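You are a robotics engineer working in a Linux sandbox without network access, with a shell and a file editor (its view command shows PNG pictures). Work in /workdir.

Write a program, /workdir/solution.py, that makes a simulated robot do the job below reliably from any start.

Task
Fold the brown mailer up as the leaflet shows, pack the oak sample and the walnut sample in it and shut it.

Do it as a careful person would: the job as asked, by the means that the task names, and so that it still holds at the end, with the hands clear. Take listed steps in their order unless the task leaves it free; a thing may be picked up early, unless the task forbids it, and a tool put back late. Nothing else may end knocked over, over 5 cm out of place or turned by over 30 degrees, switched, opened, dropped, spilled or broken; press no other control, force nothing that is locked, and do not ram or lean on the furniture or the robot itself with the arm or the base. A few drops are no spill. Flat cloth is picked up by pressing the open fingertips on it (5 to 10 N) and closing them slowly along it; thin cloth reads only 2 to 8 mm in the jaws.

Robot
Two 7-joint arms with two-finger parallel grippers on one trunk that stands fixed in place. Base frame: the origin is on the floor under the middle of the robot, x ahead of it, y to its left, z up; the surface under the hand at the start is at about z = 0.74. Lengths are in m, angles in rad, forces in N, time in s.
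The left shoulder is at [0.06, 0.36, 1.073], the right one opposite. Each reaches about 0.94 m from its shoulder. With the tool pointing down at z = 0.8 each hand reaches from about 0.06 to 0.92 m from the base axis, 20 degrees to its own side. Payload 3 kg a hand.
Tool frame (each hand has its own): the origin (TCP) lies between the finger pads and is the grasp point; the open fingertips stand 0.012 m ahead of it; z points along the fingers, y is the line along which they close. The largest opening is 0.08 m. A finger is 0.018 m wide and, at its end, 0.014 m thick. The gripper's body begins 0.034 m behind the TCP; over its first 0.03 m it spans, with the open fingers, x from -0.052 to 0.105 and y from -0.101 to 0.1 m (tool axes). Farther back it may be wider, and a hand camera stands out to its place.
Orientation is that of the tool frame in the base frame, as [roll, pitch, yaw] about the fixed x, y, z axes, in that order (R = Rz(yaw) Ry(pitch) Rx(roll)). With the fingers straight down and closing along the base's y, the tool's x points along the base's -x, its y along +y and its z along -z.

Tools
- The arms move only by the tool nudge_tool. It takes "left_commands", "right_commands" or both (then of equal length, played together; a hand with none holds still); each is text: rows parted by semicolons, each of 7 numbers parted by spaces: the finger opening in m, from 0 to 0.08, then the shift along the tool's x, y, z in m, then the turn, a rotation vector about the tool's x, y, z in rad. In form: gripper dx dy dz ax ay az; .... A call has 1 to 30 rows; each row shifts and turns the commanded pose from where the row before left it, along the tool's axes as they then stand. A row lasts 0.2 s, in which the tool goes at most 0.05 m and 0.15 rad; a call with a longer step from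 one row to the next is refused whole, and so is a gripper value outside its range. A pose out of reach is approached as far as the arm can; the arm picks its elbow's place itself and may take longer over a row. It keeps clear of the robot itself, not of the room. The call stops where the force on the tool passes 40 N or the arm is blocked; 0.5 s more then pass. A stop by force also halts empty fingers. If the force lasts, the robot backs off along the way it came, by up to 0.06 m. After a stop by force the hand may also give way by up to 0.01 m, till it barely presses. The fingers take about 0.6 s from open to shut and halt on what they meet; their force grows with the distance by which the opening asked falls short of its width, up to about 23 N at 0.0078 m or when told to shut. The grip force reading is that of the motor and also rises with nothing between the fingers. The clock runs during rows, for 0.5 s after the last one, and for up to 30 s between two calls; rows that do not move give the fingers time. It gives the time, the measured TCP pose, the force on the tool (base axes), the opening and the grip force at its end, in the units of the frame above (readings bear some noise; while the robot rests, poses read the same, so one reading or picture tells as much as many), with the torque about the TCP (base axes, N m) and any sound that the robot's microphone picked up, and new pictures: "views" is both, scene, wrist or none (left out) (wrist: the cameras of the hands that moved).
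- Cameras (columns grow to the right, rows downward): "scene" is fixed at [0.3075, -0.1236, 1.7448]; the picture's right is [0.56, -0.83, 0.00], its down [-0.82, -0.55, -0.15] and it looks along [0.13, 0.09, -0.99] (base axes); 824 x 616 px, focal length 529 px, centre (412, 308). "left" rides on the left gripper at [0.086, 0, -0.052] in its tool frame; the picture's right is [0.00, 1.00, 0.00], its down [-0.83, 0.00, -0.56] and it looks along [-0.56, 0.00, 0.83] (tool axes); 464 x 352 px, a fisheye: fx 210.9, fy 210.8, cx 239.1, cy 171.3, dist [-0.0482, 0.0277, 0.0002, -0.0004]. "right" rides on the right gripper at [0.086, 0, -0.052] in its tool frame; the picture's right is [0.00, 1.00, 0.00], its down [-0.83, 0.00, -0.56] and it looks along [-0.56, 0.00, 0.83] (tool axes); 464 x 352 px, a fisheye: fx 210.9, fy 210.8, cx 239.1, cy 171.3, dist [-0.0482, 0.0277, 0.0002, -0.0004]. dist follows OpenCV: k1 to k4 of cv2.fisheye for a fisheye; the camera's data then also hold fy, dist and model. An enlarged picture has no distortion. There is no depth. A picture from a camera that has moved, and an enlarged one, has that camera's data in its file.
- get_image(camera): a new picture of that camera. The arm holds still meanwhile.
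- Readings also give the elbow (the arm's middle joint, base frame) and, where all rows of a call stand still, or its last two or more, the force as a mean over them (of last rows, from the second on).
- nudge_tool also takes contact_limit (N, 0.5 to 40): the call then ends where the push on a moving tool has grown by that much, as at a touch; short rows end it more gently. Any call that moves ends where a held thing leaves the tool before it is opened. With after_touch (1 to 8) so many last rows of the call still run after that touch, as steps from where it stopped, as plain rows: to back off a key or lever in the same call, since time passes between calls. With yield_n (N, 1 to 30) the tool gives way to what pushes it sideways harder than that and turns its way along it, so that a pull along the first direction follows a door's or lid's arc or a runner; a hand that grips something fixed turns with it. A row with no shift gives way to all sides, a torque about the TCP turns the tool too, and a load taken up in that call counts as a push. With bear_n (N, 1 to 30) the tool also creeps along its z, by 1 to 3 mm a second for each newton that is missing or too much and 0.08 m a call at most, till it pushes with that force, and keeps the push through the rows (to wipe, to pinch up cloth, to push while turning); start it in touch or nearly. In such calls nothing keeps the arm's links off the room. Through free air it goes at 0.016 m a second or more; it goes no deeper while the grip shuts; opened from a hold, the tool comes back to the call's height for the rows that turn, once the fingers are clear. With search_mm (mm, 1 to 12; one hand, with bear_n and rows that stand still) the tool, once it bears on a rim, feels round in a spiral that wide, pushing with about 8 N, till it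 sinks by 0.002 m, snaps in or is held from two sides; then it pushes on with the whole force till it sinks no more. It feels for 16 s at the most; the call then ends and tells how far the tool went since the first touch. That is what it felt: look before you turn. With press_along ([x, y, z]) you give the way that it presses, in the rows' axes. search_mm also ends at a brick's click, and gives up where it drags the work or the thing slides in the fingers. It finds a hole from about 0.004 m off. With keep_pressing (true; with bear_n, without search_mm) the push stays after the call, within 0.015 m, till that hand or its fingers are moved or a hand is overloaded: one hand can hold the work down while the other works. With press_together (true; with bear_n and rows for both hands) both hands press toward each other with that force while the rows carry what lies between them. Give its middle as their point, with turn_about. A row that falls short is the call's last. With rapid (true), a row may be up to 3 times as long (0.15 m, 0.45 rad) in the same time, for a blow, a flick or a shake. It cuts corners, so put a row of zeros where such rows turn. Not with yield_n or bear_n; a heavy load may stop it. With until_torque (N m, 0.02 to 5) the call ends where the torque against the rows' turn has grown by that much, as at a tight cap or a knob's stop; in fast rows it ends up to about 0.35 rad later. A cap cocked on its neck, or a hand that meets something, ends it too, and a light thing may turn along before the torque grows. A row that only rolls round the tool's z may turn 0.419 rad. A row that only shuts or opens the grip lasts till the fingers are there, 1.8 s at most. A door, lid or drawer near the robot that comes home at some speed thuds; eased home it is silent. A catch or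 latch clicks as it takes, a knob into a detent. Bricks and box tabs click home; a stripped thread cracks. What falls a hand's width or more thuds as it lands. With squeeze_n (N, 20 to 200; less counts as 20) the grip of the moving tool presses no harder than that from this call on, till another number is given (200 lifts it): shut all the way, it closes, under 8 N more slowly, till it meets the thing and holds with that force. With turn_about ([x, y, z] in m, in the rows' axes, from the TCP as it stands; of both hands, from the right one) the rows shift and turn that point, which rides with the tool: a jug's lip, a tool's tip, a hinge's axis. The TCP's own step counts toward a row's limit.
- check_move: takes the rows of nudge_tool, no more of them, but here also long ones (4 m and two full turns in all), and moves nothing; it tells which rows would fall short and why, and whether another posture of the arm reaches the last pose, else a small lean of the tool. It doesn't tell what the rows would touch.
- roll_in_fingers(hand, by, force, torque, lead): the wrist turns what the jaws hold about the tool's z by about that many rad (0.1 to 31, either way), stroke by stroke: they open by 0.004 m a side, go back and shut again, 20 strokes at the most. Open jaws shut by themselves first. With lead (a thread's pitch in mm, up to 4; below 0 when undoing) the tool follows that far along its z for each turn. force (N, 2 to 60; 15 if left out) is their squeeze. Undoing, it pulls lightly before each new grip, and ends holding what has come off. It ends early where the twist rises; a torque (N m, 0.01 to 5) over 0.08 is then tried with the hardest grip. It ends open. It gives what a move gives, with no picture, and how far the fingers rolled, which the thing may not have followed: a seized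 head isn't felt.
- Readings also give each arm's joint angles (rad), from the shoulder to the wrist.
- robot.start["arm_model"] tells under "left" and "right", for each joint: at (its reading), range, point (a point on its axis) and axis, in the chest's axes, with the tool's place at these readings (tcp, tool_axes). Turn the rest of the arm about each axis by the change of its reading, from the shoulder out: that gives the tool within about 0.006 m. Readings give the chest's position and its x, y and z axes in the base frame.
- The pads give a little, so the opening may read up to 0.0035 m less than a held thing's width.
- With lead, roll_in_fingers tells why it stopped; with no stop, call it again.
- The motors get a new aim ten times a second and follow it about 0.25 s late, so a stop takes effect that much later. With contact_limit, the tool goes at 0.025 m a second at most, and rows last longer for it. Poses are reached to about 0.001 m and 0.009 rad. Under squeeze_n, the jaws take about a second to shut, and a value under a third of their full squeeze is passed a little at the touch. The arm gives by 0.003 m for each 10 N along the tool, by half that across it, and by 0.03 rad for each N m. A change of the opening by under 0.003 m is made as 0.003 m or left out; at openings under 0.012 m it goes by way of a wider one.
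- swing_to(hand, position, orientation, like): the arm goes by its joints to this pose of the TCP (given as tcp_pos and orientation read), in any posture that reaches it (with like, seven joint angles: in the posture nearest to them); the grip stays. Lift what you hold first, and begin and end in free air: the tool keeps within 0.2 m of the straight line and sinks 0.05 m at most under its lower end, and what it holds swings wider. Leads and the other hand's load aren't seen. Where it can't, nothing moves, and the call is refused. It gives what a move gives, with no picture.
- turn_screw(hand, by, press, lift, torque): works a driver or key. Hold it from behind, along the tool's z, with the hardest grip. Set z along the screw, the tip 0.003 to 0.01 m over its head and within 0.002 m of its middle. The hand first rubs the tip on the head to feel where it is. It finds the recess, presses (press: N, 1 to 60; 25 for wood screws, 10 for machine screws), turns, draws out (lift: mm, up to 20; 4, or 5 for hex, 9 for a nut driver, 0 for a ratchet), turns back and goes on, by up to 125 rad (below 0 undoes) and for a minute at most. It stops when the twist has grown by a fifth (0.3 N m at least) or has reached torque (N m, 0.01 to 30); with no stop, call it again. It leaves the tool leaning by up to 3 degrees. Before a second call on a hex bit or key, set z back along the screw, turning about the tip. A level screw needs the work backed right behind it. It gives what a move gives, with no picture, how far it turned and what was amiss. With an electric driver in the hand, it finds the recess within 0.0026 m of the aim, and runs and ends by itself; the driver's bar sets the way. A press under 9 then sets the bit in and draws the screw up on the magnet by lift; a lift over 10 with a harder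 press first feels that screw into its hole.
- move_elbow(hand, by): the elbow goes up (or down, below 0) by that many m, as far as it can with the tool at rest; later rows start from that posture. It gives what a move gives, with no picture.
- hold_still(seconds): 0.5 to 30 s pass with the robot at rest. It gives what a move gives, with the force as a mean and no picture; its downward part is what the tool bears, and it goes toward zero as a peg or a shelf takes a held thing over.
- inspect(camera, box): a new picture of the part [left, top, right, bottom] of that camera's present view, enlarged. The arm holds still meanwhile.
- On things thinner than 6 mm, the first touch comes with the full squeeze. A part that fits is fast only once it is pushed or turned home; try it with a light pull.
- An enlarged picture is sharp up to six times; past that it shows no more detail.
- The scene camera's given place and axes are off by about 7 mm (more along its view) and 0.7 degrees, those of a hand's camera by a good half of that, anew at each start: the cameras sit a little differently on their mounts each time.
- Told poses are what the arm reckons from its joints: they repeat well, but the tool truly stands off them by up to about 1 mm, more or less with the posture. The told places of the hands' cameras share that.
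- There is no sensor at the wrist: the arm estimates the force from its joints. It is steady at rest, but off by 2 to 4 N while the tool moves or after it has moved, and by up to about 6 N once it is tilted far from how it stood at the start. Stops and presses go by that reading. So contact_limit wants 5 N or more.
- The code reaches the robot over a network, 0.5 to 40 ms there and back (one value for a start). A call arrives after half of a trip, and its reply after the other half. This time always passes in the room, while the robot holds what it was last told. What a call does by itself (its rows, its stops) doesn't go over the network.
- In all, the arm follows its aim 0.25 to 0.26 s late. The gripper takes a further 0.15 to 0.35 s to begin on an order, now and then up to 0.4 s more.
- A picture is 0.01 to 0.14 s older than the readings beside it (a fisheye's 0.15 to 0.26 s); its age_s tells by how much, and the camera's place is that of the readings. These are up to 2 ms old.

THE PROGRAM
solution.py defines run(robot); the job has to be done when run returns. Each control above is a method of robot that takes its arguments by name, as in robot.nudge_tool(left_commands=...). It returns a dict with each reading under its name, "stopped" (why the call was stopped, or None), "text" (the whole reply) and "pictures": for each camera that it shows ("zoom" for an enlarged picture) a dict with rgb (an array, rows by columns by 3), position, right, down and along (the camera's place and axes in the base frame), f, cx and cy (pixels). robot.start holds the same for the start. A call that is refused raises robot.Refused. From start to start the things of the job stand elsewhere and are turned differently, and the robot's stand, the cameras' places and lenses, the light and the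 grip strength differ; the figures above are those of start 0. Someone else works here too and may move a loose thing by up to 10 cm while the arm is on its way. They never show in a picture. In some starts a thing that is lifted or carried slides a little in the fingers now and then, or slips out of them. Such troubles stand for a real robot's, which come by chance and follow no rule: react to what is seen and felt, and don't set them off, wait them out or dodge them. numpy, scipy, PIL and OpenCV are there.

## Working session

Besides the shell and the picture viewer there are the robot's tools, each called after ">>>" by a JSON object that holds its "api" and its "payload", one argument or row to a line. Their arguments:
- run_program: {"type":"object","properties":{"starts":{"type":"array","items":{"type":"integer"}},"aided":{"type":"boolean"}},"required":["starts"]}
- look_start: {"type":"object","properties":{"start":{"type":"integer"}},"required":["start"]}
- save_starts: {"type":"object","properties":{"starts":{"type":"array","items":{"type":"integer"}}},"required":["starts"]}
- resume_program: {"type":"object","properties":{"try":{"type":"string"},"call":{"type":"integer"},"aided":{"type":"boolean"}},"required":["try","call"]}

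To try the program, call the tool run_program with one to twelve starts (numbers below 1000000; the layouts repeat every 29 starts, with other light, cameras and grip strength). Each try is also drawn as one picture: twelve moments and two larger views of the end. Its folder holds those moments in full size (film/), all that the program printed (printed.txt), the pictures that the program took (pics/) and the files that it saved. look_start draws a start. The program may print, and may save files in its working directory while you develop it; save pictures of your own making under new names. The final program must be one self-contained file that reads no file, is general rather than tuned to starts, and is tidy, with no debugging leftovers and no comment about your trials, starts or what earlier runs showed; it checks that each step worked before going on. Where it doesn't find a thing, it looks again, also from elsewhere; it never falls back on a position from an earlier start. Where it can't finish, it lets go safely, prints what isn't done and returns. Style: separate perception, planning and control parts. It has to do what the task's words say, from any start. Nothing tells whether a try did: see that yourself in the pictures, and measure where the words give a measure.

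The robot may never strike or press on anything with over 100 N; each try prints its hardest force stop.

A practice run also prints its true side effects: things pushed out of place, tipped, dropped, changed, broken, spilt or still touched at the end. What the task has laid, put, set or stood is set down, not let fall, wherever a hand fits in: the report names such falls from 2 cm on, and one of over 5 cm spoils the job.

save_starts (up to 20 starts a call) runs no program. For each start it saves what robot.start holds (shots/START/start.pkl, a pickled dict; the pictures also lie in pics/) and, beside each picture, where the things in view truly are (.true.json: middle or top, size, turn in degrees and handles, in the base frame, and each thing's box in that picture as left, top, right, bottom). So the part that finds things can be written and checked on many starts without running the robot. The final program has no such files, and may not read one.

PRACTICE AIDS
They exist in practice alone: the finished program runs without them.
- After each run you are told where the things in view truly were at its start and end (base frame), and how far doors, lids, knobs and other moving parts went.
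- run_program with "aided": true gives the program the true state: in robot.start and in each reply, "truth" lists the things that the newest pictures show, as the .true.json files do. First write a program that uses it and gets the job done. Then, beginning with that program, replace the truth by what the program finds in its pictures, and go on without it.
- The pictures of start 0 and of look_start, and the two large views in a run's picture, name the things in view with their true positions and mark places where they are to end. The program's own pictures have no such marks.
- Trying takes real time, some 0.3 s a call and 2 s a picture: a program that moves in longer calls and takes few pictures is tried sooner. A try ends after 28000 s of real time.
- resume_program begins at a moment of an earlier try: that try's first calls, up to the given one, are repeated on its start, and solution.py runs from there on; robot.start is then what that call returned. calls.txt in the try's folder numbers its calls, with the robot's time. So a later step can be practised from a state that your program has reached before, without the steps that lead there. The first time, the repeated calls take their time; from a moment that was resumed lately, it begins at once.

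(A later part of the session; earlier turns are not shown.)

```bash
cd /workdir; cat dev/plan.py dev/lib.py
```

```text
"""hand paths in the blank frame (mm): waypoints are (fingertip centre, R, opening)"""
from lib import *
def corner(p,R,cx=0,cy=0,g=0):
    """waypoint that puts the fingertip point (cx,cy) at p"""
    return (np.asarray(p,float)-R[:,0]*cx-R[:,1]*cy,R,g)
def up(w,h): return (w[0]+Z*h,w[1],w[2])
def off(w,*d): return (w[0]+V(*d),w[1],w[2])
M=np.diag([-1.,1,1])
def mirror(w): return (M@w[0],M@w[1]@np.diag([1.,-1,1]),w[2])
def grip(w,g): return (w[0],w[1],g)
def press_at(u,v,R,g=0,z=3):
    low=min((R[:,0]*a+R[:,1]*b)[2] for a in (-9,9) for b in (-14-g/2,14+g/2))
    return (V(u,v,z-low),R,g)
def rng(a,b,step): return np.linspace(a,b,int(np.ceil(abs(b-a)/step))+1)
def chain(hinge,out,lengths,angles):
    """end of a row of panels (mid thickness), its direction and its upper normal"""
    t=np.cumsum(angles); p=hinge+sum(l*(out*cd(q)+Z*sd(q)) for l,q in zip(lengths,t))
    return p,out*cd(t[-1])+Z*sd(t[-1]),Z*cd(t[-1])-out*sd(t[-1])
def touch(p,R,inward,depth,g=0):
    """the finger's face that looks inward meets p, depth mm above the tip"""
    a=R.T@inward
    if abs(a[0])>abs(a[1]): return corner(p+R[:,2]*depth,R,9*np.sign(a[0]),0,g)
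    return corner(p+R[:,2]*depth,R,0,(14+g/2)*np.sign(a[1]),g)
# front wall
FW_HOLD=press_at(-25,15,lean(42,90,-90))
FWH=V(42,-56.5,1.5)
def fw_first(a,k):
    e,d,n=chain(FWH,-Y,[60.3],[a]); return touch(e+1.5*n-k*d,lean(10,90,0),Y,3.05)
def fw_push(a,k=5,m=0):
    R=lean(np.interp(a,(50,100,130,145),(0,33,33,26)),-90,0); e,d,n=chain(FWH,-Y,[60.3],[a])
    edge=e-k*d-1.5*n+R[:,2]*m
    face=FWH+np.interp(a,(75,130),(50,48))*d-1.5*n
    t=np.clip((a-62)/13,0,1)
    return corner(edge*(1-t)+face*t,R,0,14*np.sign(R[1,1]))
# back wall
def side_hold(s,u=180,v=0): return press_at(s*u,v,lean(22,90-90*s,90-90*s),60)
BWL=(61,109.6,53.9)
LID_HOLD=side_hold(-1,60,170)
def tf_first(a,k):
    e,d,n=chain(V(25,227.1,1.5),Y,[53.9],[a]); return touch(e+1.5*n-k*d,lean(14,-90,0),-Y,3.05)
def bw_push(a,k=0,m=10,t0=18):
    b=np.interp(a,(0,15,110,140),(0,13,13,7)); c=t0+np.interp(a,(0,15,110,140),(0,9,9,0)); u=np.interp(a,(15,70),(-40,15))
    lam=np.interp(a,(20,70),(0,25)); R=rot(Y,np.interp(a,(15,60),(0,12)))@lean(lam,90,-90)
    if a<=90:
        e,d,n=chain(V(u,56.5,1.5),Y,BWL,(a,b,c)); w=np.clip((a+b+c+lam-75)/15,0,1)
        p=e-1.5*n-k*Y+m*((1-w)*lean(lam,90,-90)[:,2]-w*d)
    else:
        s=m+np.interp(a,(90,135),(0,110))
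        e,d,n=chain(V(u,56.5,1.5),Y,(61,109.6-max(0,s-53.9),max(0,53.9-s)),(a,b,c)); p=e-1.5*n
    return corner(p,R,9,0)
# ears
def ear_dirs(a,s):
    """s: -1 front, 1 back; direction along the ear and normal of its outer face"""
    return V(cd(a),-s*sd(a),0),V(sd(a),s*cd(a),0)
def front_ear(a,back=0):
    e,m=ear_dirs(a,-1); R=lean(15,0,-90)
    return (V(89.8,-59,27)+np.interp(a,(0,90,150),(42,37,33))*e+(1.5+14*abs(m[0])+9*abs(m[1]))*m-Y*back,R,0)
def back_ear(a,back=0,g=72):
    e,m=ear_dirs(a,1); t=np.clip(a,0,90); R=rot(Z,-t)@lean(np.interp(t,(15,60),(24,12)),0,0); mt=ear_dirs(t,1)[1]
    p=V(89.8,61,31)+np.interp(a,(0,90,150),(32,35,42))*e+1.5*m+Y*back
    return (p+9*unit(R[:,0]*(1,1,0))-g/2*mt,R,g)
def wall_grip(u,a=85,z=33,tilt=0,g=0):
    """grip on the front wall; tilt leans the hand along the wall toward +u"""
    d=V(0,-cd(a),sd(a)); return (V(u,-56.5,1.5)+d*(z-1.5),rot(X,90-a)@lean(tilt,0,0),g)
# side walls
SWL=(61,6.8,57.7)
def side_push(a,b,k,m,lam,g=60,v=-2):
    """a: outer wall, b: the two creases over it; k: preload; m: how far the fingertip reaches past the wall's end"""
    e,d,n=chain(V(93.3,v,1.5),X,SWL,(a,b*.6,b*.4)); R=lean(lam,180,-90); w=np.clip((a+b-lam-75)/15,0,1)
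    p=e+np.interp(a+b,(20,60),(1.5,-1.5))*n-k*d+m*((1-w)*R[:,2]-w*d)
    return corner(p,R,0,-(14+g/2)*np.sign(R[0,1]),g)
def straddle(z,pad,g,v=-2):
    """pad: where the inner finger's pad stands"""
    return (V(pad+g/2,v,z),lean(0,0,-90),g)
def bw_push(a,k=0,m=10,t0=18,u0=-40):
    b=np.interp(a,(0,15,110,140,160),(0,13,13,6,0)); c=t0+np.interp(a,(0,15,110,140),(0,9,9,0)); u=np.interp(a,(15,70),(u0,15))
    lam=np.interp(a,(20,70,140,165),(0,25,25,12)); R=rot(Y,np.interp(a,(15,60),(0,12)))@lean(lam,90,-90)
    if a<=90:
        e,d,n=chain(V(u,56.5,1.5),Y,BWL,(a,b,c)); w=np.clip((a+b+c+lam-75)/15,0,1)
        p=e-1.5*n-k*Y+m*((1-w)*lean(lam,90,-90)[:,2]-w*d)
    else:
        r=224.5-m-np.interp(a,(90,135,160),(0,110,148))
        e,d,n=chain(V(u,56.5,1.5),Y,(min(r,61),np.clip(r-61,0,109.6),max(0,r-170.6)),(a,b,c)); p=e-1.5*n
    return corner(p,R,9,np.interp(a,(100,130),(0,14*np.sign(-R[2,1]))))
def fw_second(a,k=0,m=12,u=20):
    R=lean(np.interp(a,(25,60,140,160),(14,22,22,10)),-90,-90); e,d,n=chain(V(u,-56.5,1.5),-Y,[60.3],[a]); w=np.clip((a-50)/15,0,1)
    return corner(e-1.5*n+k*Y+m*((1-w)*R[:,2]-w*d),R,-9,0)
def lowest(p,R,way,g=0):
    """waypoint that puts the fingertip corner that stands out farthest along way level with p"""
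    c=max(((a,b) for a in (-9,9) for b in (-14-g/2,14+g/2)),key=lambda c:(R[:,0]*c[0]+R[:,1]*c[1])@way)
    return corner(p,R,*c,g)
CAM=[-65]
def fw_second(a,k=0,m=12,u=10):
    R=lean(np.interp(a,(25,60,140,160),(14,22,22,20)),-90,CAM[0]); e,d,n=chain(V(u,-56.5,1.5),-Y,[60.3],[a]); w=np.clip((a-50)/15,0,1)
    return lowest(e-1.5*n+k*Y+m*((1-w)*R[:,2]-w*d),R,Y)
def bw_hook(a,k=0,m=11,g=36,u=0):
    """the outer finger's pad lifts the tuck flap's edge"""
    b=np.interp(a,(0,12,25),(0,13,20)); c=np.interp(a,(0,5,15),(17,26,29)); R=lean(10,90,0)
    e,d,n=chain(V(u,56.5,1.5),Y,BWL,(a,b,c)); return corner(e-1.5*n-k*Y+m*R[:,2],R,0,g/2*np.sign(R[1,1]),g)
def bw_pinch(a,g=0,m=11,u=0):
    b=np.interp(a,(24,70),(20,14)); phi=np.interp(a,(24,60,110),(80,90,104)); R=lean(90-phi,90,0)
    e,d,n=chain(V(u,56.5,1.5),Y,BWL,(a,b,phi-a-b)); return (e-m*d,R,g)
def bw_push(a,k=0,m=20,u=15):
    b=np.interp(a,(50,110,140,160),(10,14,8,0)); c=np.interp(a,(50,110,140),(3,10,0))
    lam=np.interp(a,(50,70,140,165),(28,28,25,12)); R=rot(Y,12)@lean(lam,90,-90)
    r=224.5-np.interp(a,(50,90,130,160),(m,m,130,168))
    if a<=90:
        e,d,n=chain(V(u,56.5,1.5),Y,BWL,(a,b,c)); w=np.clip((a+b+c+lam-85)/15,0,1)
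        p=e-1.5*n-k*Y+m*((1-w)*lean(lam,90,-90)[:,2]-w*d)
    else:
        e,d,n=chain(V(u,56.5,1.5),Y,(min(r,61),np.clip(r-61,0,109.6),max(0,r-170.6)),(a,b,c)); p=e-1.5*n
    return corner(p,R,9,np.interp(a,(100,130),(0,14*np.sign(-R[2,1]))))
# flaps and lid
LIDH=V(0,57.5,62.5)
def lid_axes(L): return V(0,-sd(L),cd(L)),V(0,cd(L),sd(L))
def flap_push(kind,a,back=0,L=6,r=41):
    """the front finger folds the flap while the rear finger stays behind the lid"""
    d,n=lid_axes(L)
    if kind=='tuck': K=LIDH+109.6*d+40*X; e=d; side=X; t=18
    else: K=LIDH+58*d+82*X; e=X; side=d; t=20
    R=frame(-e*cd(t)-side*sd(t),side); out=r*cd(a)+1.5*sd(a); fwd=r*sd(a)-1.5*cd(a)
    pad=fwd-np.interp(a,(72,98),(14,0))-back; g=max(pad+2.5,0)
    return (K+e*(out+9*sd(t))+n*(g/2-pad),R,g)
def vee(L,a,ra=26,rb=31,u=0,gap=0):
    """the fingertips rest on the lid's top and on the tuck flap's face"""
    d,n=lid_axes(L); e,m=lid_axes(L+a); K=LIDH+109.6*d+u*X; A=K-ra*d+1.5*n; B=K+rb*e+1.5*m
    y=unit(A-B); z=np.cross(y,X); return ((A+B)/2-y*gap/2,frame(z,X),np.linalg.norm(A-B)+gap)
def carry_pose(u,v,z,g): return (V(u,v,z),lean(8,-90,-90),g)
def carry_pose(u,v,z,g): return (V(u,v,z),lean(0,-90,-90),g)
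def fork(L,a,lam,g=37,r=30,u=0):
    """the front fingertip rests on the tuck flap; lam leans the hand to the front"""
    d,n=lid_axes(L); e,m=lid_axes(L+a); R=rot(X,lam)@frame(-Z,X); y=rot(X,lam)@Y
    if L+a-lam<90: return (LIDH+109.6*d+u*X+(r+14)*e+1.5*m+y*(g/2+14),R,g)
    return (LIDH+109.6*d+u*X+r*e+1.5*m+y*g/2,R,g)
def lid_press(L,lam,g,r=30,u=0):
    """the rear fingertip's inner edge rests on the lid"""
    d,n=lid_axes(L); R=rot(X,lam)@frame(-Z,X); y=rot(X,lam)@Y
    return (LIDH+(109.6-r)*d+u*X+1.5*n-y*g/2,R,g)
def carry_pose(u,v,z,g): return (V(u,v,z),lean(4,-90,-90),g)
def front_ear(a,back=0):
    e,m=ear_dirs(a,-1); R=rot(X,np.interp(a,(0,90,140),(8,0,-6)))@lean(17,0,-90)
    r=np.interp(a,(0,90),(42,40)) if a<=90 else np.interp(a,(90,146),(22,32))
    return corner(V(89.8,-58.3-back,29)+r*e+1.5*m,R,-9 if a<=90 else 9,-14*np.sign(R[0,1]))
def back_ear(a,back=0,g=72):
    e,m=ear_dirs(a,1); t=np.clip(a,0,90); R=rot(Z,-t)@lean(np.interp(t,(15,60),(24,12)),0,0); mt=ear_dirs(t,1)[1]
    p=V(89.8,np.interp(a,(0,90),(61,58.5)),29)+np.interp(a,(0,90,150),(32,32,42))*e+1.5*m+Y*back
    return (p+9*unit(R[:,0]*(1,1,0))-g/2*mt,R,g)
def back_ear(a,back=0,g=72):
    e,m=ear_dirs(a,1); t=np.clip(a,0,90); R=rot(Z,-t)@lean(np.interp(a,(15,60,100,146),(28,16,16,21)),0,0); mt=ear_dirs(t,1)[1]
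    p=V(89.8,np.interp(a,(0,90),(61,58.5)),np.interp(a,(90,146),(31,36)))+np.interp(a,(0,90,150),(32,32,42))*e+1.5*m+Y*back
    return (p+9*unit(R[:,0]*(1,1,0))-g/2*mt,R,g)
def back_ear(a,back=0,g=72):
    e,m=ear_dirs(a,1); t=np.clip(a,0,90); R=rot(Z,-t)@lean(np.interp(a,(15,60,100,146),(28,16,16,21)),0,0); mt=ear_dirs(t,1)[1]
    p=V(89.8,np.interp(a,(0,90,110,146),(62,58.5,59,62.5)),np.interp(a,(90,146),(31,36)))+np.interp(a,(0,90,150),(32,32,42))*e+1.5*m+Y*back
    return (p+9*unit(R[:,0]*(1,1,0))-g/2*mt,R,g)
def lid_nudge(v): return (V(40,v,205),lean(0,0,-90),0)
def straddle(z,pad,g,v=-9):
    return (V(pad+g/2,v,z),lean(0,0,-90),g)
_side_push=side_push
def side_push(a,b,k,m,lam,g=60): return _side_push(a,b,k,m,lam,g,np.interp(a,(0,60),(-2,-9)))
def side_first(b,k): return _side_push(b/10,b,k,np.interp(b,(30,50),(3.05,6)),12,0)
def side_lift(a,back=0):
    b=np.interp(a,(0,15,70,91),(22,31,34,40)); w=_side_push(a,b,0,np.interp(a,(45,70,91),(12,22,19)),np.interp(a,(0,15,35,65,85),(-18,-28,-28,-10,0)),np.interp(a,(40,86),(0,60)),np.interp(a,(30,80),(-2,-9)))
    return off(w,back,0,0)
def edge_press(L,a,u=0,ahead=3):
    """the shut fingertips bear on the tuck flap's free edge, later on its face"""
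    d,n=lid_axes(L); e,m=lid_axes(L+a); R=frame(-Z,X); K=LIDH+109.6*d+u*X
    if L+a<90: return (K+53.9*e+1.5*m+Y*ahead,R,0)
    return (K+(53.9-14-ahead)*e+1.5*m-Y*14,R,0)
def tuck_pinch(L,a,g,m=14,u=0):
    d,n=lid_axes(L); e,_=lid_axes(L+a); return (LIDH+108.6*d+u*X+(53.9-m)*e,rot(X,L+a)@frame(-Z,X),g)
def wall_press(v=-30): return (V(89,v,63.5),lean(0,0,-90),0)
def ridge(L,g=46,depth=45,u=0):
    """the fold between lid and tuck flap lies between the fingers, depth mm behind their tips"""
    d,n=lid_axes(L); R=rot(X,L-25.5)@frame(-Z,X); return (LIDH+109.6*d+u*X+depth*R[:,2],R,g)
def ridge(L,g=26,depth=33,u=0):
    """the fold between lid and tuck flap lies between the fingers, depth mm behind their tips"""
    d,n=lid_axes(L); R=rot(X,L-20)@frame(-Z,X); return (LIDH+109.6*d+u*X+depth*R[:,2],R,g)
def back_stop(v=0,u=0): return corner(V(u,58+v,50),lean(40,90,90),-9,0,70)
_flap_push=flap_push
def flap_push(kind,a,back=0): return _flap_push(kind,a,back,7,np.interp(a,(110,150),(41,37)))
def back_stop(v=0): return lowest(V(-42,58+v,50),lean(58,145,-35),-Y)
U=[-36]
_fork,_lid_press,_edge_press=fork,lid_press,edge_press
def fork(*a): return off(_fork(*a),U[0],0,0)
def lid_press(*a): return off(_lid_press(*a),U[0],0,0)
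def edge_press(*a): return off(_edge_press(*a),U[0],0,0)
def back_stop(v=0): return corner(V(-18,58+v,49),lean(42,90,90),-9,0,76)
U[0]=8
def back_stop(v=0): return lowest(V(-38,58+v,50),lean(62,128,-52),-Y)
def tuck_push(L,a,r,u=-30,k=0):
    """the shut fingertips' rear edge rests on the tuck flap, r from its crease"""
    d,n=lid_axes(L); e,m=lid_axes(L+a); R=lean(np.interp(L+a,(120,180),(0,18)),-90,-90); p=LIDH+109.6*d+u*X+r*e+(1.5-k)*m
    return corner(p,R,-9) if L+a>=90 else corner(p+18*e,R,9)
def edge_press(L,a,u=-30):
    d,n=lid_axes(L); e,m=lid_axes(L+a)
    return (LIDH+109.6*d+u*X+53.9*e+1.5*m,lean(0,0,-90),0) if L+a<90 else tuck_push(L,a,44.9,u)
def lid_press(L,u=-15):
    d,n=lid_axes(L); return corner(LIDH+92*d+u*X+1.5*n,lean(0,0,-90),-9)
def fork(L,a,lam,g,u=0): return _fork(L,a,lam,g,30,u)
def lid_press(L,lam,g,u=0): return _lid_press(L,lam,g,30,u)
def edge_press(L,a,u=0):
    d,n=lid_axes(L); e,m=lid_axes(L+a)
    return (LIDH+109.6*d+u*X+53.9*e+1.5*m,lean(0,0,-90),0) if L+a<90 else tuck_push(L,a,44.9,u)
def back_stop(v=0): return lowest(V(-64,58+v,48),lean(41,135,133),-Y,80)
def fork(L,a,lam,g,u=-30): return _fork(L,a,lam,g,30,u)
def lid_press(L,lam,g,u=-30): return _lid_press(L,lam,g,30,u)
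_ep=edge_press
def edge_press(L,a): return _ep(L,a,-30)
def back_stop(v=0): return lowest(V(-68,58+v,48),lean(44,150,140),-Y,80)
def fork(L,a,lam,g,u=-15): return _fork(L,a,lam,g,30,u)
def lid_press(L,lam,g,u=-15): return _lid_press(L,lam,g,30,u)
def edge_press(L,a): return _edge_press(L,a,-15,0)
import numpy as np, cv2
from scipy.spatial.transform import Rotation as Rot
np.set_printoptions(precision=4,suppress=True,linewidth=200)
def V(*a): return np.array(a,float)
def unit(v):
    v=np.asarray(v,float); return v/np.linalg.norm(v)
def rot(axis,deg): return Rot.from_rotvec(unit(axis)*np.radians(deg)).as_matrix()
X,Y,Z=np.eye(3)
def frame(z,x):
    z=unit(z); x=unit(np.asarray(x,float)-z*np.dot(x,z)); return np.c_[x,np.cross(z,x),z]
HANDS=('left','right')
class Rig:
    def __init__(s,robot):
        s.strict=True; s.robot=robot; s.r=robot.start; s.p={}; s.R={}; s.g={}
        for h in HANDS:
            s.sync(h); s.g[h]=float(np.clip(s.r[h+'_gripper_width'],0,.08))
            if s.g[h]<.004: s.g[h]=0.
    def meas(s,h):
        return np.array(s.r[h+'_tcp_pos'],float),Rot.from_euler('xyz',s.r[h+'_orientation']).as_matrix()
    def sync(s,h): s.p[h],s.R[h]=s.meas(h)
    def force(s,h): return np.array(s.r[h+'_force'])
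    def rows(s,ways,step=.04,turn=.13):
        """ways: hand-> list of (p,R,g); None keeps"""
        n=max(len(w) for w in ways.values()); out={h:[] for h in ways}
        cur={h:(s.p[h],s.R[h],s.g[h]) for h in ways}
        for i in range(n):
            nxt={}; k=1
            for h,w in ways.items():
                t=w[i] if i<len(w) and w[i] is not None else (None,None,None)
                t=tuple(t)+(None,)*(3-len(t))
                nxt[h]=tuple(c if a is None else a for a,c in zip(t,cur[h]))
                k=max(k,np.linalg.norm(nxt[h][0]-cur[h][0])/step,Rot.from_matrix(cur[h][1].T@nxt[h][1]).magnitude()/turn)
            k=int(np.ceil(k-1e-9))
            for h in ways:
                p0,R0,g0=cur[h]; p1,R1,g1=nxt[h]; w=Rot.from_matrix(R0.T@R1).as_rotvec()
                for j in range(1,k+1):
                    out[h].append((p0+(p1-p0)*j/k,R0@Rot.from_rotvec(w*j/k).as_matrix(),g1))
            cur=nxt
        return out
    def text(s,h,poses):
        p,R=s.p[h],s.R[h]; t=[]
        for q,Q,g in poses:
            t.append(' '.join('%.6f'%a for a in [g,*(R.T@(q-p)),*Rot.from_matrix(R.T@Q).as_rotvec()])); p,R=q,Q
        return ';'.join(t)
    def go(s,step=.04,turn=.13,**kw):
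        ways={h:kw.pop(h) for h in HANDS if h in kw}
        rows=s.rows(ways,step,turn); n=len(next(iter(rows.values())))
        views=kw.pop('views',None); i=-30
        while i+30<n:
            i+=30
            a={h+'_commands':s.text(h,rows[h][i:i+30]) for h in rows}
            if views and i+30>=n: a['views']=views
            s.r=s.robot.nudge_tool(**a,**kw)
            if s.r['stopped'] and 'left the tool' in s.r['stopped']:
                k=int(s.r['stopped'].split('row')[1].split()[0]); print('left the tool, row',k)
                for h in HANDS: s.sync(h)
                i+=k-1-30; continue
            for h in rows: s.p[h],s.R[h],s.g[h]=rows[h][i:i+30][-1]
            notes=[l for l in s.r['text'].split('\n') if not l.startswith(('time','left_','right_','chest','left joints','right joints','truth','stops so','heard'))]
            if notes and not s.r['stopped']: print('NOTE',notes)
            if any('out of reach' in l for l in notes): raise SystemExit
            for h in rows:
                if np.linalg.norm(s.meas(h)[0]+s.force(h)/-2800-s.p[h])>.008 and not s.r['stopped'] and not kw: print('SHORT',h,(s.meas(h)[0]-s.p[h])*1e3)
            if s.r['stopped']:
                print('STOP',s.r['stopped'][:110])
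                for h in HANDS: s.sync(h)
                if s.strict and 'contact_limit' not in kw and 'left the tool' not in s.r['stopped']: s.show('at stop'); print(angles(s.r)); raise SystemExit
                return s.r['stopped']
            if 'bear_n' in kw or 'yield_n' in kw:
                for h in rows: s.sync(h)
    def show(s,tag='',hands=HANDS):
        t='%-10s t=%.1f'%(tag,s.r['time'])
        for h in hands:
            p,R=s.meas(h)
            t+=' | %s z%.4f err(mm)%s a%.3f F%s w%.4f'%(h[0],p[2],np.round((p-s.p[h])*1e3,1),Rot.from_matrix(R.T@s.R[h]).magnitude(),s.force(h),s.r[h+'_gripper_width'])
        print(t)
def things(r):
    t=r.get('truth',[])
    if isinstance(t,dict): t=t.get('things',t)
    return {a['name']:a for a in t}
def angles(r):
    sh=lambda k:''.join(w[0] for w in k.split()[2:]) if k!='brown mailer lid' else 'lid'
    T=things(r); m=T.get('brown mailer')
    return ' '.join('%s=%.0f'%(sh(k),a['now']) for k,a in sorted(T.items()) if 'now' in a and 'mailer' in k)+(' @%s %s tilt %s'%(m['centre'],m['yaw'],m['tilt']) if m else '')
class Box:
    """blank frame in mm; poses given by the fingertip face centre"""
    def __init__(s,c,yaw,z=.7403):
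        s.o=V(c[0],c[1],z); s.R=rot(Z,yaw); s.yaw=yaw
    def pt(s,*p): return s.o+s.R@(np.array(p,float).ravel()*1e-3)
    def pose(s,tip,R,g=None):
        R=s.R@R; return (s.pt(*tip)-R[:,2]*.012,R,None if g is None else g*1e-3)
    def loc(s,p): return s.R.T@(np.asarray(p)-s.o)*1e3
def box_from_truth(r):
    T=things(r); c=np.array(T['brown mailer']['centre']); yaw=T['brown mailer']['yaw']
    return Box(c,yaw)
def sd(a): return np.sin(np.radians(a))
def cd(a): return np.cos(np.radians(a))
def ang(r):
    sh=lambda k:''.join(w[0] for w in k.split()[2:]) if k!='brown mailer lid' else 'lid'
    return {sh(k):a['now'] for k,a in things(r).items() if 'now' in a and 'mailer' in k}
def check(g,**ways):
    return g.robot.check_move(**{h+'_commands':g.text(h,[(w[0],w[1],0.) for w in ws]) for h,ws in ways.items()})
def lean(deg,az,cam):
    """tool whose body leans by deg toward azimuth az (deg); cam: azimuth of the camera side when upright"""
    d=V(cd(az),sd(az),0); return rot(np.cross(Z,d),deg)@frame(-Z,V(cd(cam),sd(cam),0))
PIV={'front wall':(0,-56.5),'back wall':(0,56.5),'left outer wall':(-93.3,0),'right outer wall':(93.3,0)}
FLAT={'lid':(0,117.5),'tuck flap':(0,227.1),'left wall top':(-154.3,0),'right wall top':(154.3,0),'left inner wall':(-161.1,0),'right inner wall':(161.1,0),
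 'left back ear':(-89.8,87.8),'right back ear':(89.8,87.8),'left front ear':(-89.8,-87.8),'right front ear':(89.8,-87.8),'left lid wing':(-82,170.8),'right lid wing':(82,170.8)}
def true_box(r):
    T=things(r); m=T['brown mailer']; a=[(0,0)]; b=[m['centre'][:2]]
    for k,p in {**PIV,**FLAT}.items():
        t=T.get('brown mailer '+k)
        if t and (k in PIV or t['pivot'][2]<.7425): a.append(p); b.append(t['pivot'][:2])
    a=np.array(a)*1e-3; b=np.array(b)
    if len(a)<3: return Box(m['centre'],m['yaw'])
    A=a-a.mean(0); Bm=b-b.mean(0)
    yaw=np.degrees(np.arctan2((A[:,0]*Bm[:,1]-A[:,1]*Bm[:,0]).sum(),(A*Bm).sum()))
    return Box(b.mean(0)-rot(Z,yaw)[:2,:2]@a.mean(0),yaw)
```

```bash
cd /workdir; cat dev/fake.py dev/arm.py dev/load.py dev/mont.py dev/geo.py; cat solution.py
```

```text
"""a kinematic stand-in for the robot: reach, joint ends, arm to arm and arm to lid"""
from arm import *
import arm,geo
class Fake:
    class Refused(Exception): pass
    def __init__(s,q=None):
        s.q={h:ARM[h].q0.copy() for h in HANDS} if q is None else {h:np.array(a,float) for h,a in zip(HANDS,q)}
        s.t=0; s.g={h:.08 for h in HANDS}; s.cmd={h:ARM[h].fk(s.q[h])[:2] for h in HANDS}; s.B=None; s.lid=None; s.reset(); s.start=s.reply(); s.calls=0; s.hits={}; s.job=None; s.geo=False
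    def reset(s): s.worst={'lim':(9,),'gap':(999,),'lid':(999,),'err':(0,),'trunk':(999,)}
    def reply(s):
        r={'time':s.t,'stopped':None,'text':'','truth':[]}
        for h in HANDS:
            p,R=ARM[h].fk(s.q[h])[:2]; r.update({h+'_tcp_pos':p,h+'_orientation':Rot.from_matrix(R).as_euler('xyz'),h+'_force':[0,0,0],h+'_ft_torque':[0,0,0],h+'_finger_force':0,h+'_gripper_width':s.g[h],h+'_joint angles':s.q[h].copy()})
        return r
    def check(s):
        if s.geo:
            B=s.job.B; P=geo.panels(s.job.N); Hs=[]
            for h in HANDS:
                p,R=ARM[h].fk(s.q[h])[:2]; H=geo.hand(B.loc(p+R[:,2]*.012),B.R.T@R,s.g[h]*1e3); Hs.append(H)
                for d,i,j in geo.near(H,P,s.geo)+geo.table(H,s.geo):
                    k=(s.calls,h[0],i.rstrip('+-'),j); s.hits[k]=min(d,s.hits.get(k,99))
            for d,i,j in geo.near(*Hs,20): k=(s.calls,'hh',i,j); s.hits[k]=min(d,s.hits.get(k,99))
        C={h:ARM[h].caps(s.q[h]) for h in HANDS}; W=s.worst
        W['gap']=min(W['gap'],gap({k:C['left'][k] for k in ('fore','plate','hub','l6','l7','body')},{k:C['right'][k] for k in ('fore','plate','hub','l6','l7','body')})+(s.calls,))
        for h in HANDS:
            m=np.minimum(s.q[h]-ARM[h].lim[:,0],ARM[h].lim[:,1]-s.q[h]); W['lim']=min(W['lim'],(round(float(m.min()),2),h[0]+str(m.argmin()+1),s.calls))
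            if s.lid is not None:
                for k in ('fore','plate','hub','l6'):
                    a,b,r=C[h][k]; P=(a+np.linspace(0,1,12)[:,None]*(b-a)-s.B.o)@s.B.R*1e3
                    for lo,hi in s.lid:
                        W['lid']=min(W['lid'],(round(np.linalg.norm(np.maximum(np.maximum(lo-P,P-hi),0),axis=1).min()-r*1e3),h[0]+k,s.calls))
    def nudge_tool(s,left_commands=None,right_commands=None,**kw):
        s.calls+=1; rows={h:[np.array(r.split(),float) for r in c.split(';')] for h,c in zip(HANDS,(left_commands,right_commands)) if c}
        n=len(next(iter(rows.values())))
        for i in range(n):
            for h in rows:
                r=rows[h][i]; p,R=s.cmd[h]; s.g[h]=r[0]; k=int(max(1,np.linalg.norm(r[1:4])/.015,np.linalg.norm(r[4:])/.04))
                for t in np.linspace(0,1,k+1)[1:]:
                    c=(p+R@r[1:4]*t,R@Rot.from_rotvec(r[4:]*t).as_matrix()); s.q[h],e=ARM[h].ik(*c,s.q[h],n=6)
                s.cmd[h]=c; s.worst['err']=max(s.worst['err'],(round(e*1e3),h[0],s.calls))
            if i%2==0 or i==n-1: s.check()
        s.t+=.2*n+.5; return s.reply()
    def hold_still(s,seconds): s.calls+=1; s.t+=seconds; return s.reply()
    def swing_to(s,hand,position,orientation,like):
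        s.calls+=1; R=Rot.from_euler('xyz',orientation).as_matrix(); like=np.array(like)
        s.q[hand],e=ARM[hand].ik(np.array(position),R,like,lambda q:.5*(like-q)); s.cmd[hand]=(np.array(position),R); s.t+=3; s.worst['err']=max(s.worst['err'],(round(e*1e3),hand[0],s.calls)); return s.reply()
LID_UP=[(V(-133,56,0),V(133,70,165)),(V(-77,50,0),V(77,70,228))]
def dry(fn,c,yaw,q=None,lid=None,quiet=True,N=None,lim=0):
    import stages,io,contextlib
    f=Fake(q); f.B=Box(c,yaw); f.lid=lid; j=stages.Job(f,f.B); j.look=lambda:None; j.N=dict(N or {}); f.geo=lim
    with contextlib.redirect_stdout(io.StringIO()) if quiet else contextlib.nullcontext(): fn(j)
    return f
def hits(f,skip=('tip',)):
    o={}
    for (c,h,i,j),d in sorted(f.hits.items()):
        if i not in skip: o.setdefault((c,h),[]).append('%s/%s:%g'%(i,j,d))
    for k,v in o.items(): print(*k,*v)
"""arm kinematics and a capsule model (base frame, m)"""
from lib import *
import pickle
_S=pickle.load(open('/workdir/shots/0/start.pkl','rb'))
def expm(w,a):
    K=np.array([[0,-w[2],w[1]],[w[2],0,-w[0]],[-w[1],w[0],0]]); return np.eye(3)+np.sin(a)*K+(1-np.cos(a))*K@K
class Arm:
    def __init__(s,h,start=_S):
        m=start['arm_model'][h]; c=np.array(start['chest position'])
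        s.q0=np.array(m['at']); s.lim=np.array(m['range']); s.P=np.array(m['point'])+c; s.W=np.array([unit(a) for a in m['axis']]); s.t=np.array(m['tcp'])+c
        u,_,vt=np.linalg.svd(np.array(m['tool_axes']).T); s.T=u@vt
    def fk(s,q):
        R=np.eye(3); t=np.zeros(3); P=[]; W=[]
        for p,w,a in zip(s.P,s.W,q-s.q0):
            P.append(R@p+t); W.append(R@w); Q=expm(w,a); t=R@(p-Q@p)+t; R=R@Q
        return R@s.t+t,R@s.T,np.array(P),np.array(W)
    def ik(s,p,R,q,pull=None,n=60):
        q=np.array(q,float)
        for i in range(n):
            t,T,P,W=s.fk(q); e=np.r_[p-t,.3*Rot.from_matrix(R@T.T).as_rotvec()]; J=np.r_[np.cross(W,t-P).T,.3*W.T]
            Ji=J.T@np.linalg.inv(J@J.T+1e-5*np.eye(6)); d=Ji@e
            if pull is not None and i<n-8: d+=(np.eye(7)-Ji@J)@pull(q)
            elif np.abs(e).max()<1e-5: break
            q=np.clip(q+d*min(1,.3/max(np.abs(d).max(),1e-9)),s.lim[:,0],s.lim[:,1])
        return q,np.linalg.norm(e)
    def caps(s,q):
        t,T,P,W=s.fk(q); w=P[4]; a6=W[5]; f=W[4]*np.sign(W[4]@(P[3]-w)); z=T[:,2]; o=t-z*.207
        return {'upper':(P[0],P[2],.065),'elbow':(P[3]-W[3]*.06,P[3]+W[3]*.06,.062),'fore':(P[3],w+f*.2,.06),'plate':(w+f*.2+a6*.075,w+a6*.1,.035),
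                'hub':(w-a6*.0,w+a6*.08,.052),'l6':(w,o,.05),'l7':(o-z*.04,t-z*.13,.046),'body':(t-z*.065-T[:,1]*.07,t-z*.065+T[:,1]*.07,.035)}
def segd(a,b,c,d):
    t=np.linspace(0,1,14)[:,None]; A=a+(b-a)*t; B=c+(d-c)*t
    return np.linalg.norm(A[:,None]-B[None],axis=2).min()
def gap(C,D): return min((round(1e3*(segd(*a[:2],*b[:2])-a[2]-b[2])),i,j) for i,a in C.items() for j,b in D.items())
ARM={h:Arm(h) for h in HANDS}
def posture(h,p,R,turn=0.):
    """the posture nearest to an upright elbow; turn swings the elbow outward"""
    A=ARM[h]; sg=-1 if h=='left' else 1; d=p-R[:,2]*.2-A.P[0]; az=sg*np.arctan2(d[1],d[0]); cam=sg*np.arctan2(R[1,0],R[0,0]); mid=A.lim[6].mean()
    q7=(az-cam-mid)%(2*np.pi)-np.pi+mid
    like=V(az-turn,.3,turn,2.2,0,.7,q7)
    return A.ik(p,R,like,lambda q:V(.3,.1,.3,.1,.5,.1,0)*(like-q))[0]
import glob,types,sys,json,pickle,numpy as np
def source(): return ''.join(open(f).read() for f in sorted(glob.glob('/workdir/src/p*.py')))
def load():
    open('/workdir/dev/final.py','w').write(source()); sys.path.insert(0,'/workdir/dev'); import final; return final
def shot_truth(s):
    D={}
    for c in ('scene','left','right'):
        t=json.load(open(f'/workdir/shots/{s}/pics/000_{c}.true.json')); t=t.get('things',t) if isinstance(t,dict) else t
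        D.update({a['name']:a for a in t})
    return D
np.set_printoptions(precision=2,suppress=True,linewidth=200)
import sys,glob
from PIL import Image, ImageDraw
# usage: mont.py run pattern [cols] [width] [first] [last]
run=sorted(glob.glob('/workdir/runs/%s*'%sys.argv[1]))[-1] if sys.argv[1]!='last' else sorted(glob.glob('/workdir/runs/*'),key=lambda s:int(s.split('/')[-1].split('_')[0]))[-1]
fs=sorted(f for p in sys.argv[2].split(',') for f in glob.glob(run+'/'+p))
cols=int(sys.argv[3]) if len(sys.argv)>3 else 3; w=int(sys.argv[4]) if len(sys.argv)>4 else 520
if len(sys.argv)>5: fs=fs[int(sys.argv[5]):int(sys.argv[6]) if len(sys.argv)>6 else None]
h=w*3//4; W=Image.new('RGB',(w*cols,h*((len(fs)+cols-1)//cols)))
for i,f in enumerate(fs):
    im=Image.open(f).convert('RGB').resize((w,h),Image.LANCZOS); ImageDraw.Draw(im).text((3,3),f.split('/')[-1],fill=(255,255,0)); W.paste(im,(w*(i%cols),h*(i//cols)))
W.save('/tmp/m.png'); print(run,len(fs))
"""offline geometry in the blank frame, mm"""
from lib import *
from scipy.spatial import ConvexHull
def uniq(a):
    o=[]
    for v in a:
        v=v/np.linalg.norm(v)
        if not any(abs(v@w)>.999 for w in o): o.append(v)
    return np.array(o)
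class Cv:
    def __init__(s,v,n=None,e=None,f=None):
        s.v=np.array(v,float)
        if n is None:
            h=ConvexHull(s.v); n=uniq(h.equations[:,:3]); e=[]; f=[]
            for i,nb in enumerate(h.neighbors):
                for j in nb:
                    if j>i and h.equations[i,:3]@h.equations[j,:3]<.999: e.append(np.cross(h.equations[i,:3],h.equations[j,:3]))
            e=uniq(e); seen=[]
            for q in h.equations:
                if any(np.allclose(q,w,atol=1e-6) for w in seen): continue
                seen.append(q); idx=np.where(abs(s.v@q[:3]+q[3])<1e-6)[0]; c=s.v[idx].mean(0); a=unit(s.v[idx[0]]-c); b=np.cross(q[:3],a)
                f.append(idx[np.argsort(np.arctan2((s.v[idx]-c)@b,(s.v[idx]-c)@a))])
        s.n,s.e,s.f=n,e,f; s.c=s.v.mean(0); s.r=np.linalg.norm(s.v-s.c,axis=1).max()
    def at(s,R,t): return Cv(s.v@R.T+t,s.n@R.T,s.e@R.T,s.f)
def sep(a,b):
    d=np.linalg.norm(a.c-b.c)-a.r-b.r
    if d>40: return d
    x=np.cross(a.e[:,None],b.e[None]).reshape(-1,3); l=np.linalg.norm(x,axis=1); ax=np.r_[a.n,b.n,x[l>1e-3]/l[l>1e-3,None]]
    A=a.v@ax.T; B=b.v@ax.T
    return np.maximum(A.min(0)-B.max(0),B.min(0)-A.max(0)).max()
def box(x,y,z): return Cv([(a,b,c) for a in x for b in y for c in z])
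def cyl(r,z,n=10): return Cv([(r*cd(a),r*sd(a),c) for a in np.arange(n)*360/n for c in z])
TIP={s:box((-9,9),(0,14*s),(-4,12)) for s in (1,-1)}
DIA={s:Cv([(x,y*s,z) for x in (-9,9) for y,z in ((0,-4),(14,-4),(10,-20),(24,-20))]) for s in (1,-1)}
ROOT={s:box((-10,10),(10*s,24*s),(-34,-20)) for s in (1,-1)}
BODY={'body':box((-21,21),(-101,101),(-100,-34)),'mid':box((-32,32),(-45,45),(-104,-75)),'cam':box((-15,15),(-22,22),(-14,14)).at(rot(Y,-34),V(90,0,-62)),
      'strut':Cv([(x,y,z) for y in (-12,12) for x,z in ((20,-98),(20,-82),(90,-62),(95,-80))]),'bbox':box((-52,-20),(-25,25),(-79,-41)),'l7':cyl(46,(-165,-104)),'l6':cyl(60,(-260,-165))}
def hand(tip,R,g=0):
    t=np.asarray(tip,float)-R[:,2]*12; o={k:c.at(R,t) for k,c in BODY.items()}
    for s,n in ((1,'+'),(-1,'-')):
        for k,d in (('tip',TIP),('dia',DIA),('root',ROOT)): o[k+n]=d[s].at(R,t+R[:,1]*s*g/2)
    return o
def rect(u,v): return [(a,b) for a in u for b in v]
EAR=[(90.5,114.5),(116.3,112.7),(141.6,98.3),(141.6,63),(138,58.7),(90.5,58.5)]
WING=[(82.5,119),(89.7,120.7),(96,123),(106.8,130.6),(116,140),(133,165.4),(133,201.3),(82.6,220)]
TUCK=[(77,227.1),(77,257),(75.6,267),(71,274),(63.5,279),(55,281)]
PAN={'base':(None,None,None,rect((-93.3,93.3),(-56.5,56.5))),
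 'fw':('base',(0,-56.5),-X,rect((-89.7,89.7),(-116.8,-56.5))),'bw':('base',(0,56.5),X,rect((-89.7,89.7),(117.5,56.5))),
 'lid':('bw',(0,117.5),X,rect((-82.4,82.4),(117.5,227.1))),'tf':('lid',(0,227.1),X,TUCK+[(-a,b) for a,b in TUCK])}
for n,s in (('r',1),('l',-1)):
    m=lambda P,t=1:[(a*s,b*t) for a,b in P]; ax=-Y*s
    PAN[n+'fe']=('fw',(89.8*s,0),ax,m(EAR,-1)); PAN[n+'be']=('bw',(89.8*s,0),ax,m(EAR)); PAN[n+'lw']=('lid',(82*s,0),ax,m(WING))
    PAN[n+'ow']=('base',(93.3*s,0),ax,m(rect((94,154.3),(-57.6,57.6)))); PAN[n+'wt']=(n+'ow',(154.3*s,0),ax,m(rect((154.3,161.1),(-53.5,53.5))))
    PAN[n+'iw']=(n+'wt',(161.1*s,0),ax,m([(161.1,53.2),(161.1,-53.2),(218.8,50.3),(218.8,-50.3)]))
    for t in (1,-1): PAN[n+'tab%d'%t]=(n+'iw',(161.1*s,0),ax,m([(218.8,17.5),(218.8,41),(222,20.5),(222,38)],t))
SHAPE={k:Cv([(a,b,z) for a,b in p[3] for z in (0,3)]) for k,p in PAN.items()}
def frames(A):
    T={'base':(np.eye(3),np.zeros(3))}
    for k,(par,pv,ax,_) in PAN.items():
        if par is None: continue
        R0,t0=T[par]; R=rot(ax,A.get(k,0)); p=V(*pv,1.5); T[k]=(R0@R,R0@(p-R@p)+t0)
    return T
def panels(A): return {k:SHAPE[k].at(*T) for k,T in frames(A).items()}
def near(A,B,lim=8):
    o=[(sep(a,b),i,j) for i,a in A.items() for j,b in B.items()]
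    return sorted((round(float(d),1),i,j) for d,i,j in o if d<lim)
def table(H,lim=6): return sorted((round(float(c.v[:,2].min()),1),k,'table') for k,c in H.items() if c.v[:,2].min()<lim)
def report(tag,A,*hs,lim=5):
    P=panels(A); H=[hand(*h) for h in hs]; f=lambda L:' '.join('%s/%s:%g'%(i,j,d) for d,i,j in L[:5])
    t=str(tag)
    for i,h in enumerate(H): t+=' | h%d '%i+f(sorted(near(h,P,lim)+table(h,lim)))
    if len(H)==2: t+=' | hh '+f(near(H[0],H[1],25)[:3])
    print(t)
def draw(A,hs,views=((90,0),(0,0),(-50,35)),size=420,scale=1.,c=(0,20,90)):
    objs=[(c_,(120,170,210)) for c_ in panels(A).values()]
    for h,col in zip(hs,((200,200,255),(255,210,190))): objs+=[(c_,col) for c_ in hand(*h).values()]
    out=[]
    for az,el in views:
        d=-V(cd(az-90)*cd(el),sd(az-90)*cd(el),sd(el)); r=unit(np.cross(d,Z)); dn=np.cross(d,r); im=np.full((size,size,3),255,np.uint8); zb=np.full((size,size),1e9)
        yy,xx=np.mgrid[:size,:size]
        for o,col in objs:
            q=(o.v-c)@np.c_[r,dn,d]; q[:,:2]=q[:,:2]*scale+size/2
            for f in o.f:
                p=q[f]; n=np.cross(p[1]-p[0],p[2]-p[0])
                if abs(n[2])<1e-6: continue
                m=np.zeros((size,size),np.uint8); cv2.fillConvexPoly(m,np.round(p[:,:2]).astype(np.int32),1); cv2.polylines(m,[np.round(p[:,:2]).astype(np.int32)],True,2)
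                i=np.nonzero(m); z=np.clip(p[0,2]-(n[0]*(i[1]-p[0,0])+n[1]*(i[0]-p[0,1]))/n[2],p[:,2].min(),p[:,2].max()); ok=z<zb[i]+.3; j=(i[0][ok],i[1][ok])
                zb[j]=z[ok]; im[j]=np.where((m[j]==2)[:,None],40,np.array(col)*(.6+.4*abs(unit(n)[2])))
        if el==0: y=int(size/2+c[2]*scale); im[y]=(0,160,0)
        out.append(im)
    return np.hstack(out)
import sys; sys.path.insert(0,'/workdir/dev')
from stages import *
def run(robot):
    s=Job(robot,Box((.5266,.1016),-91)); s.look()
    s.shut()
```

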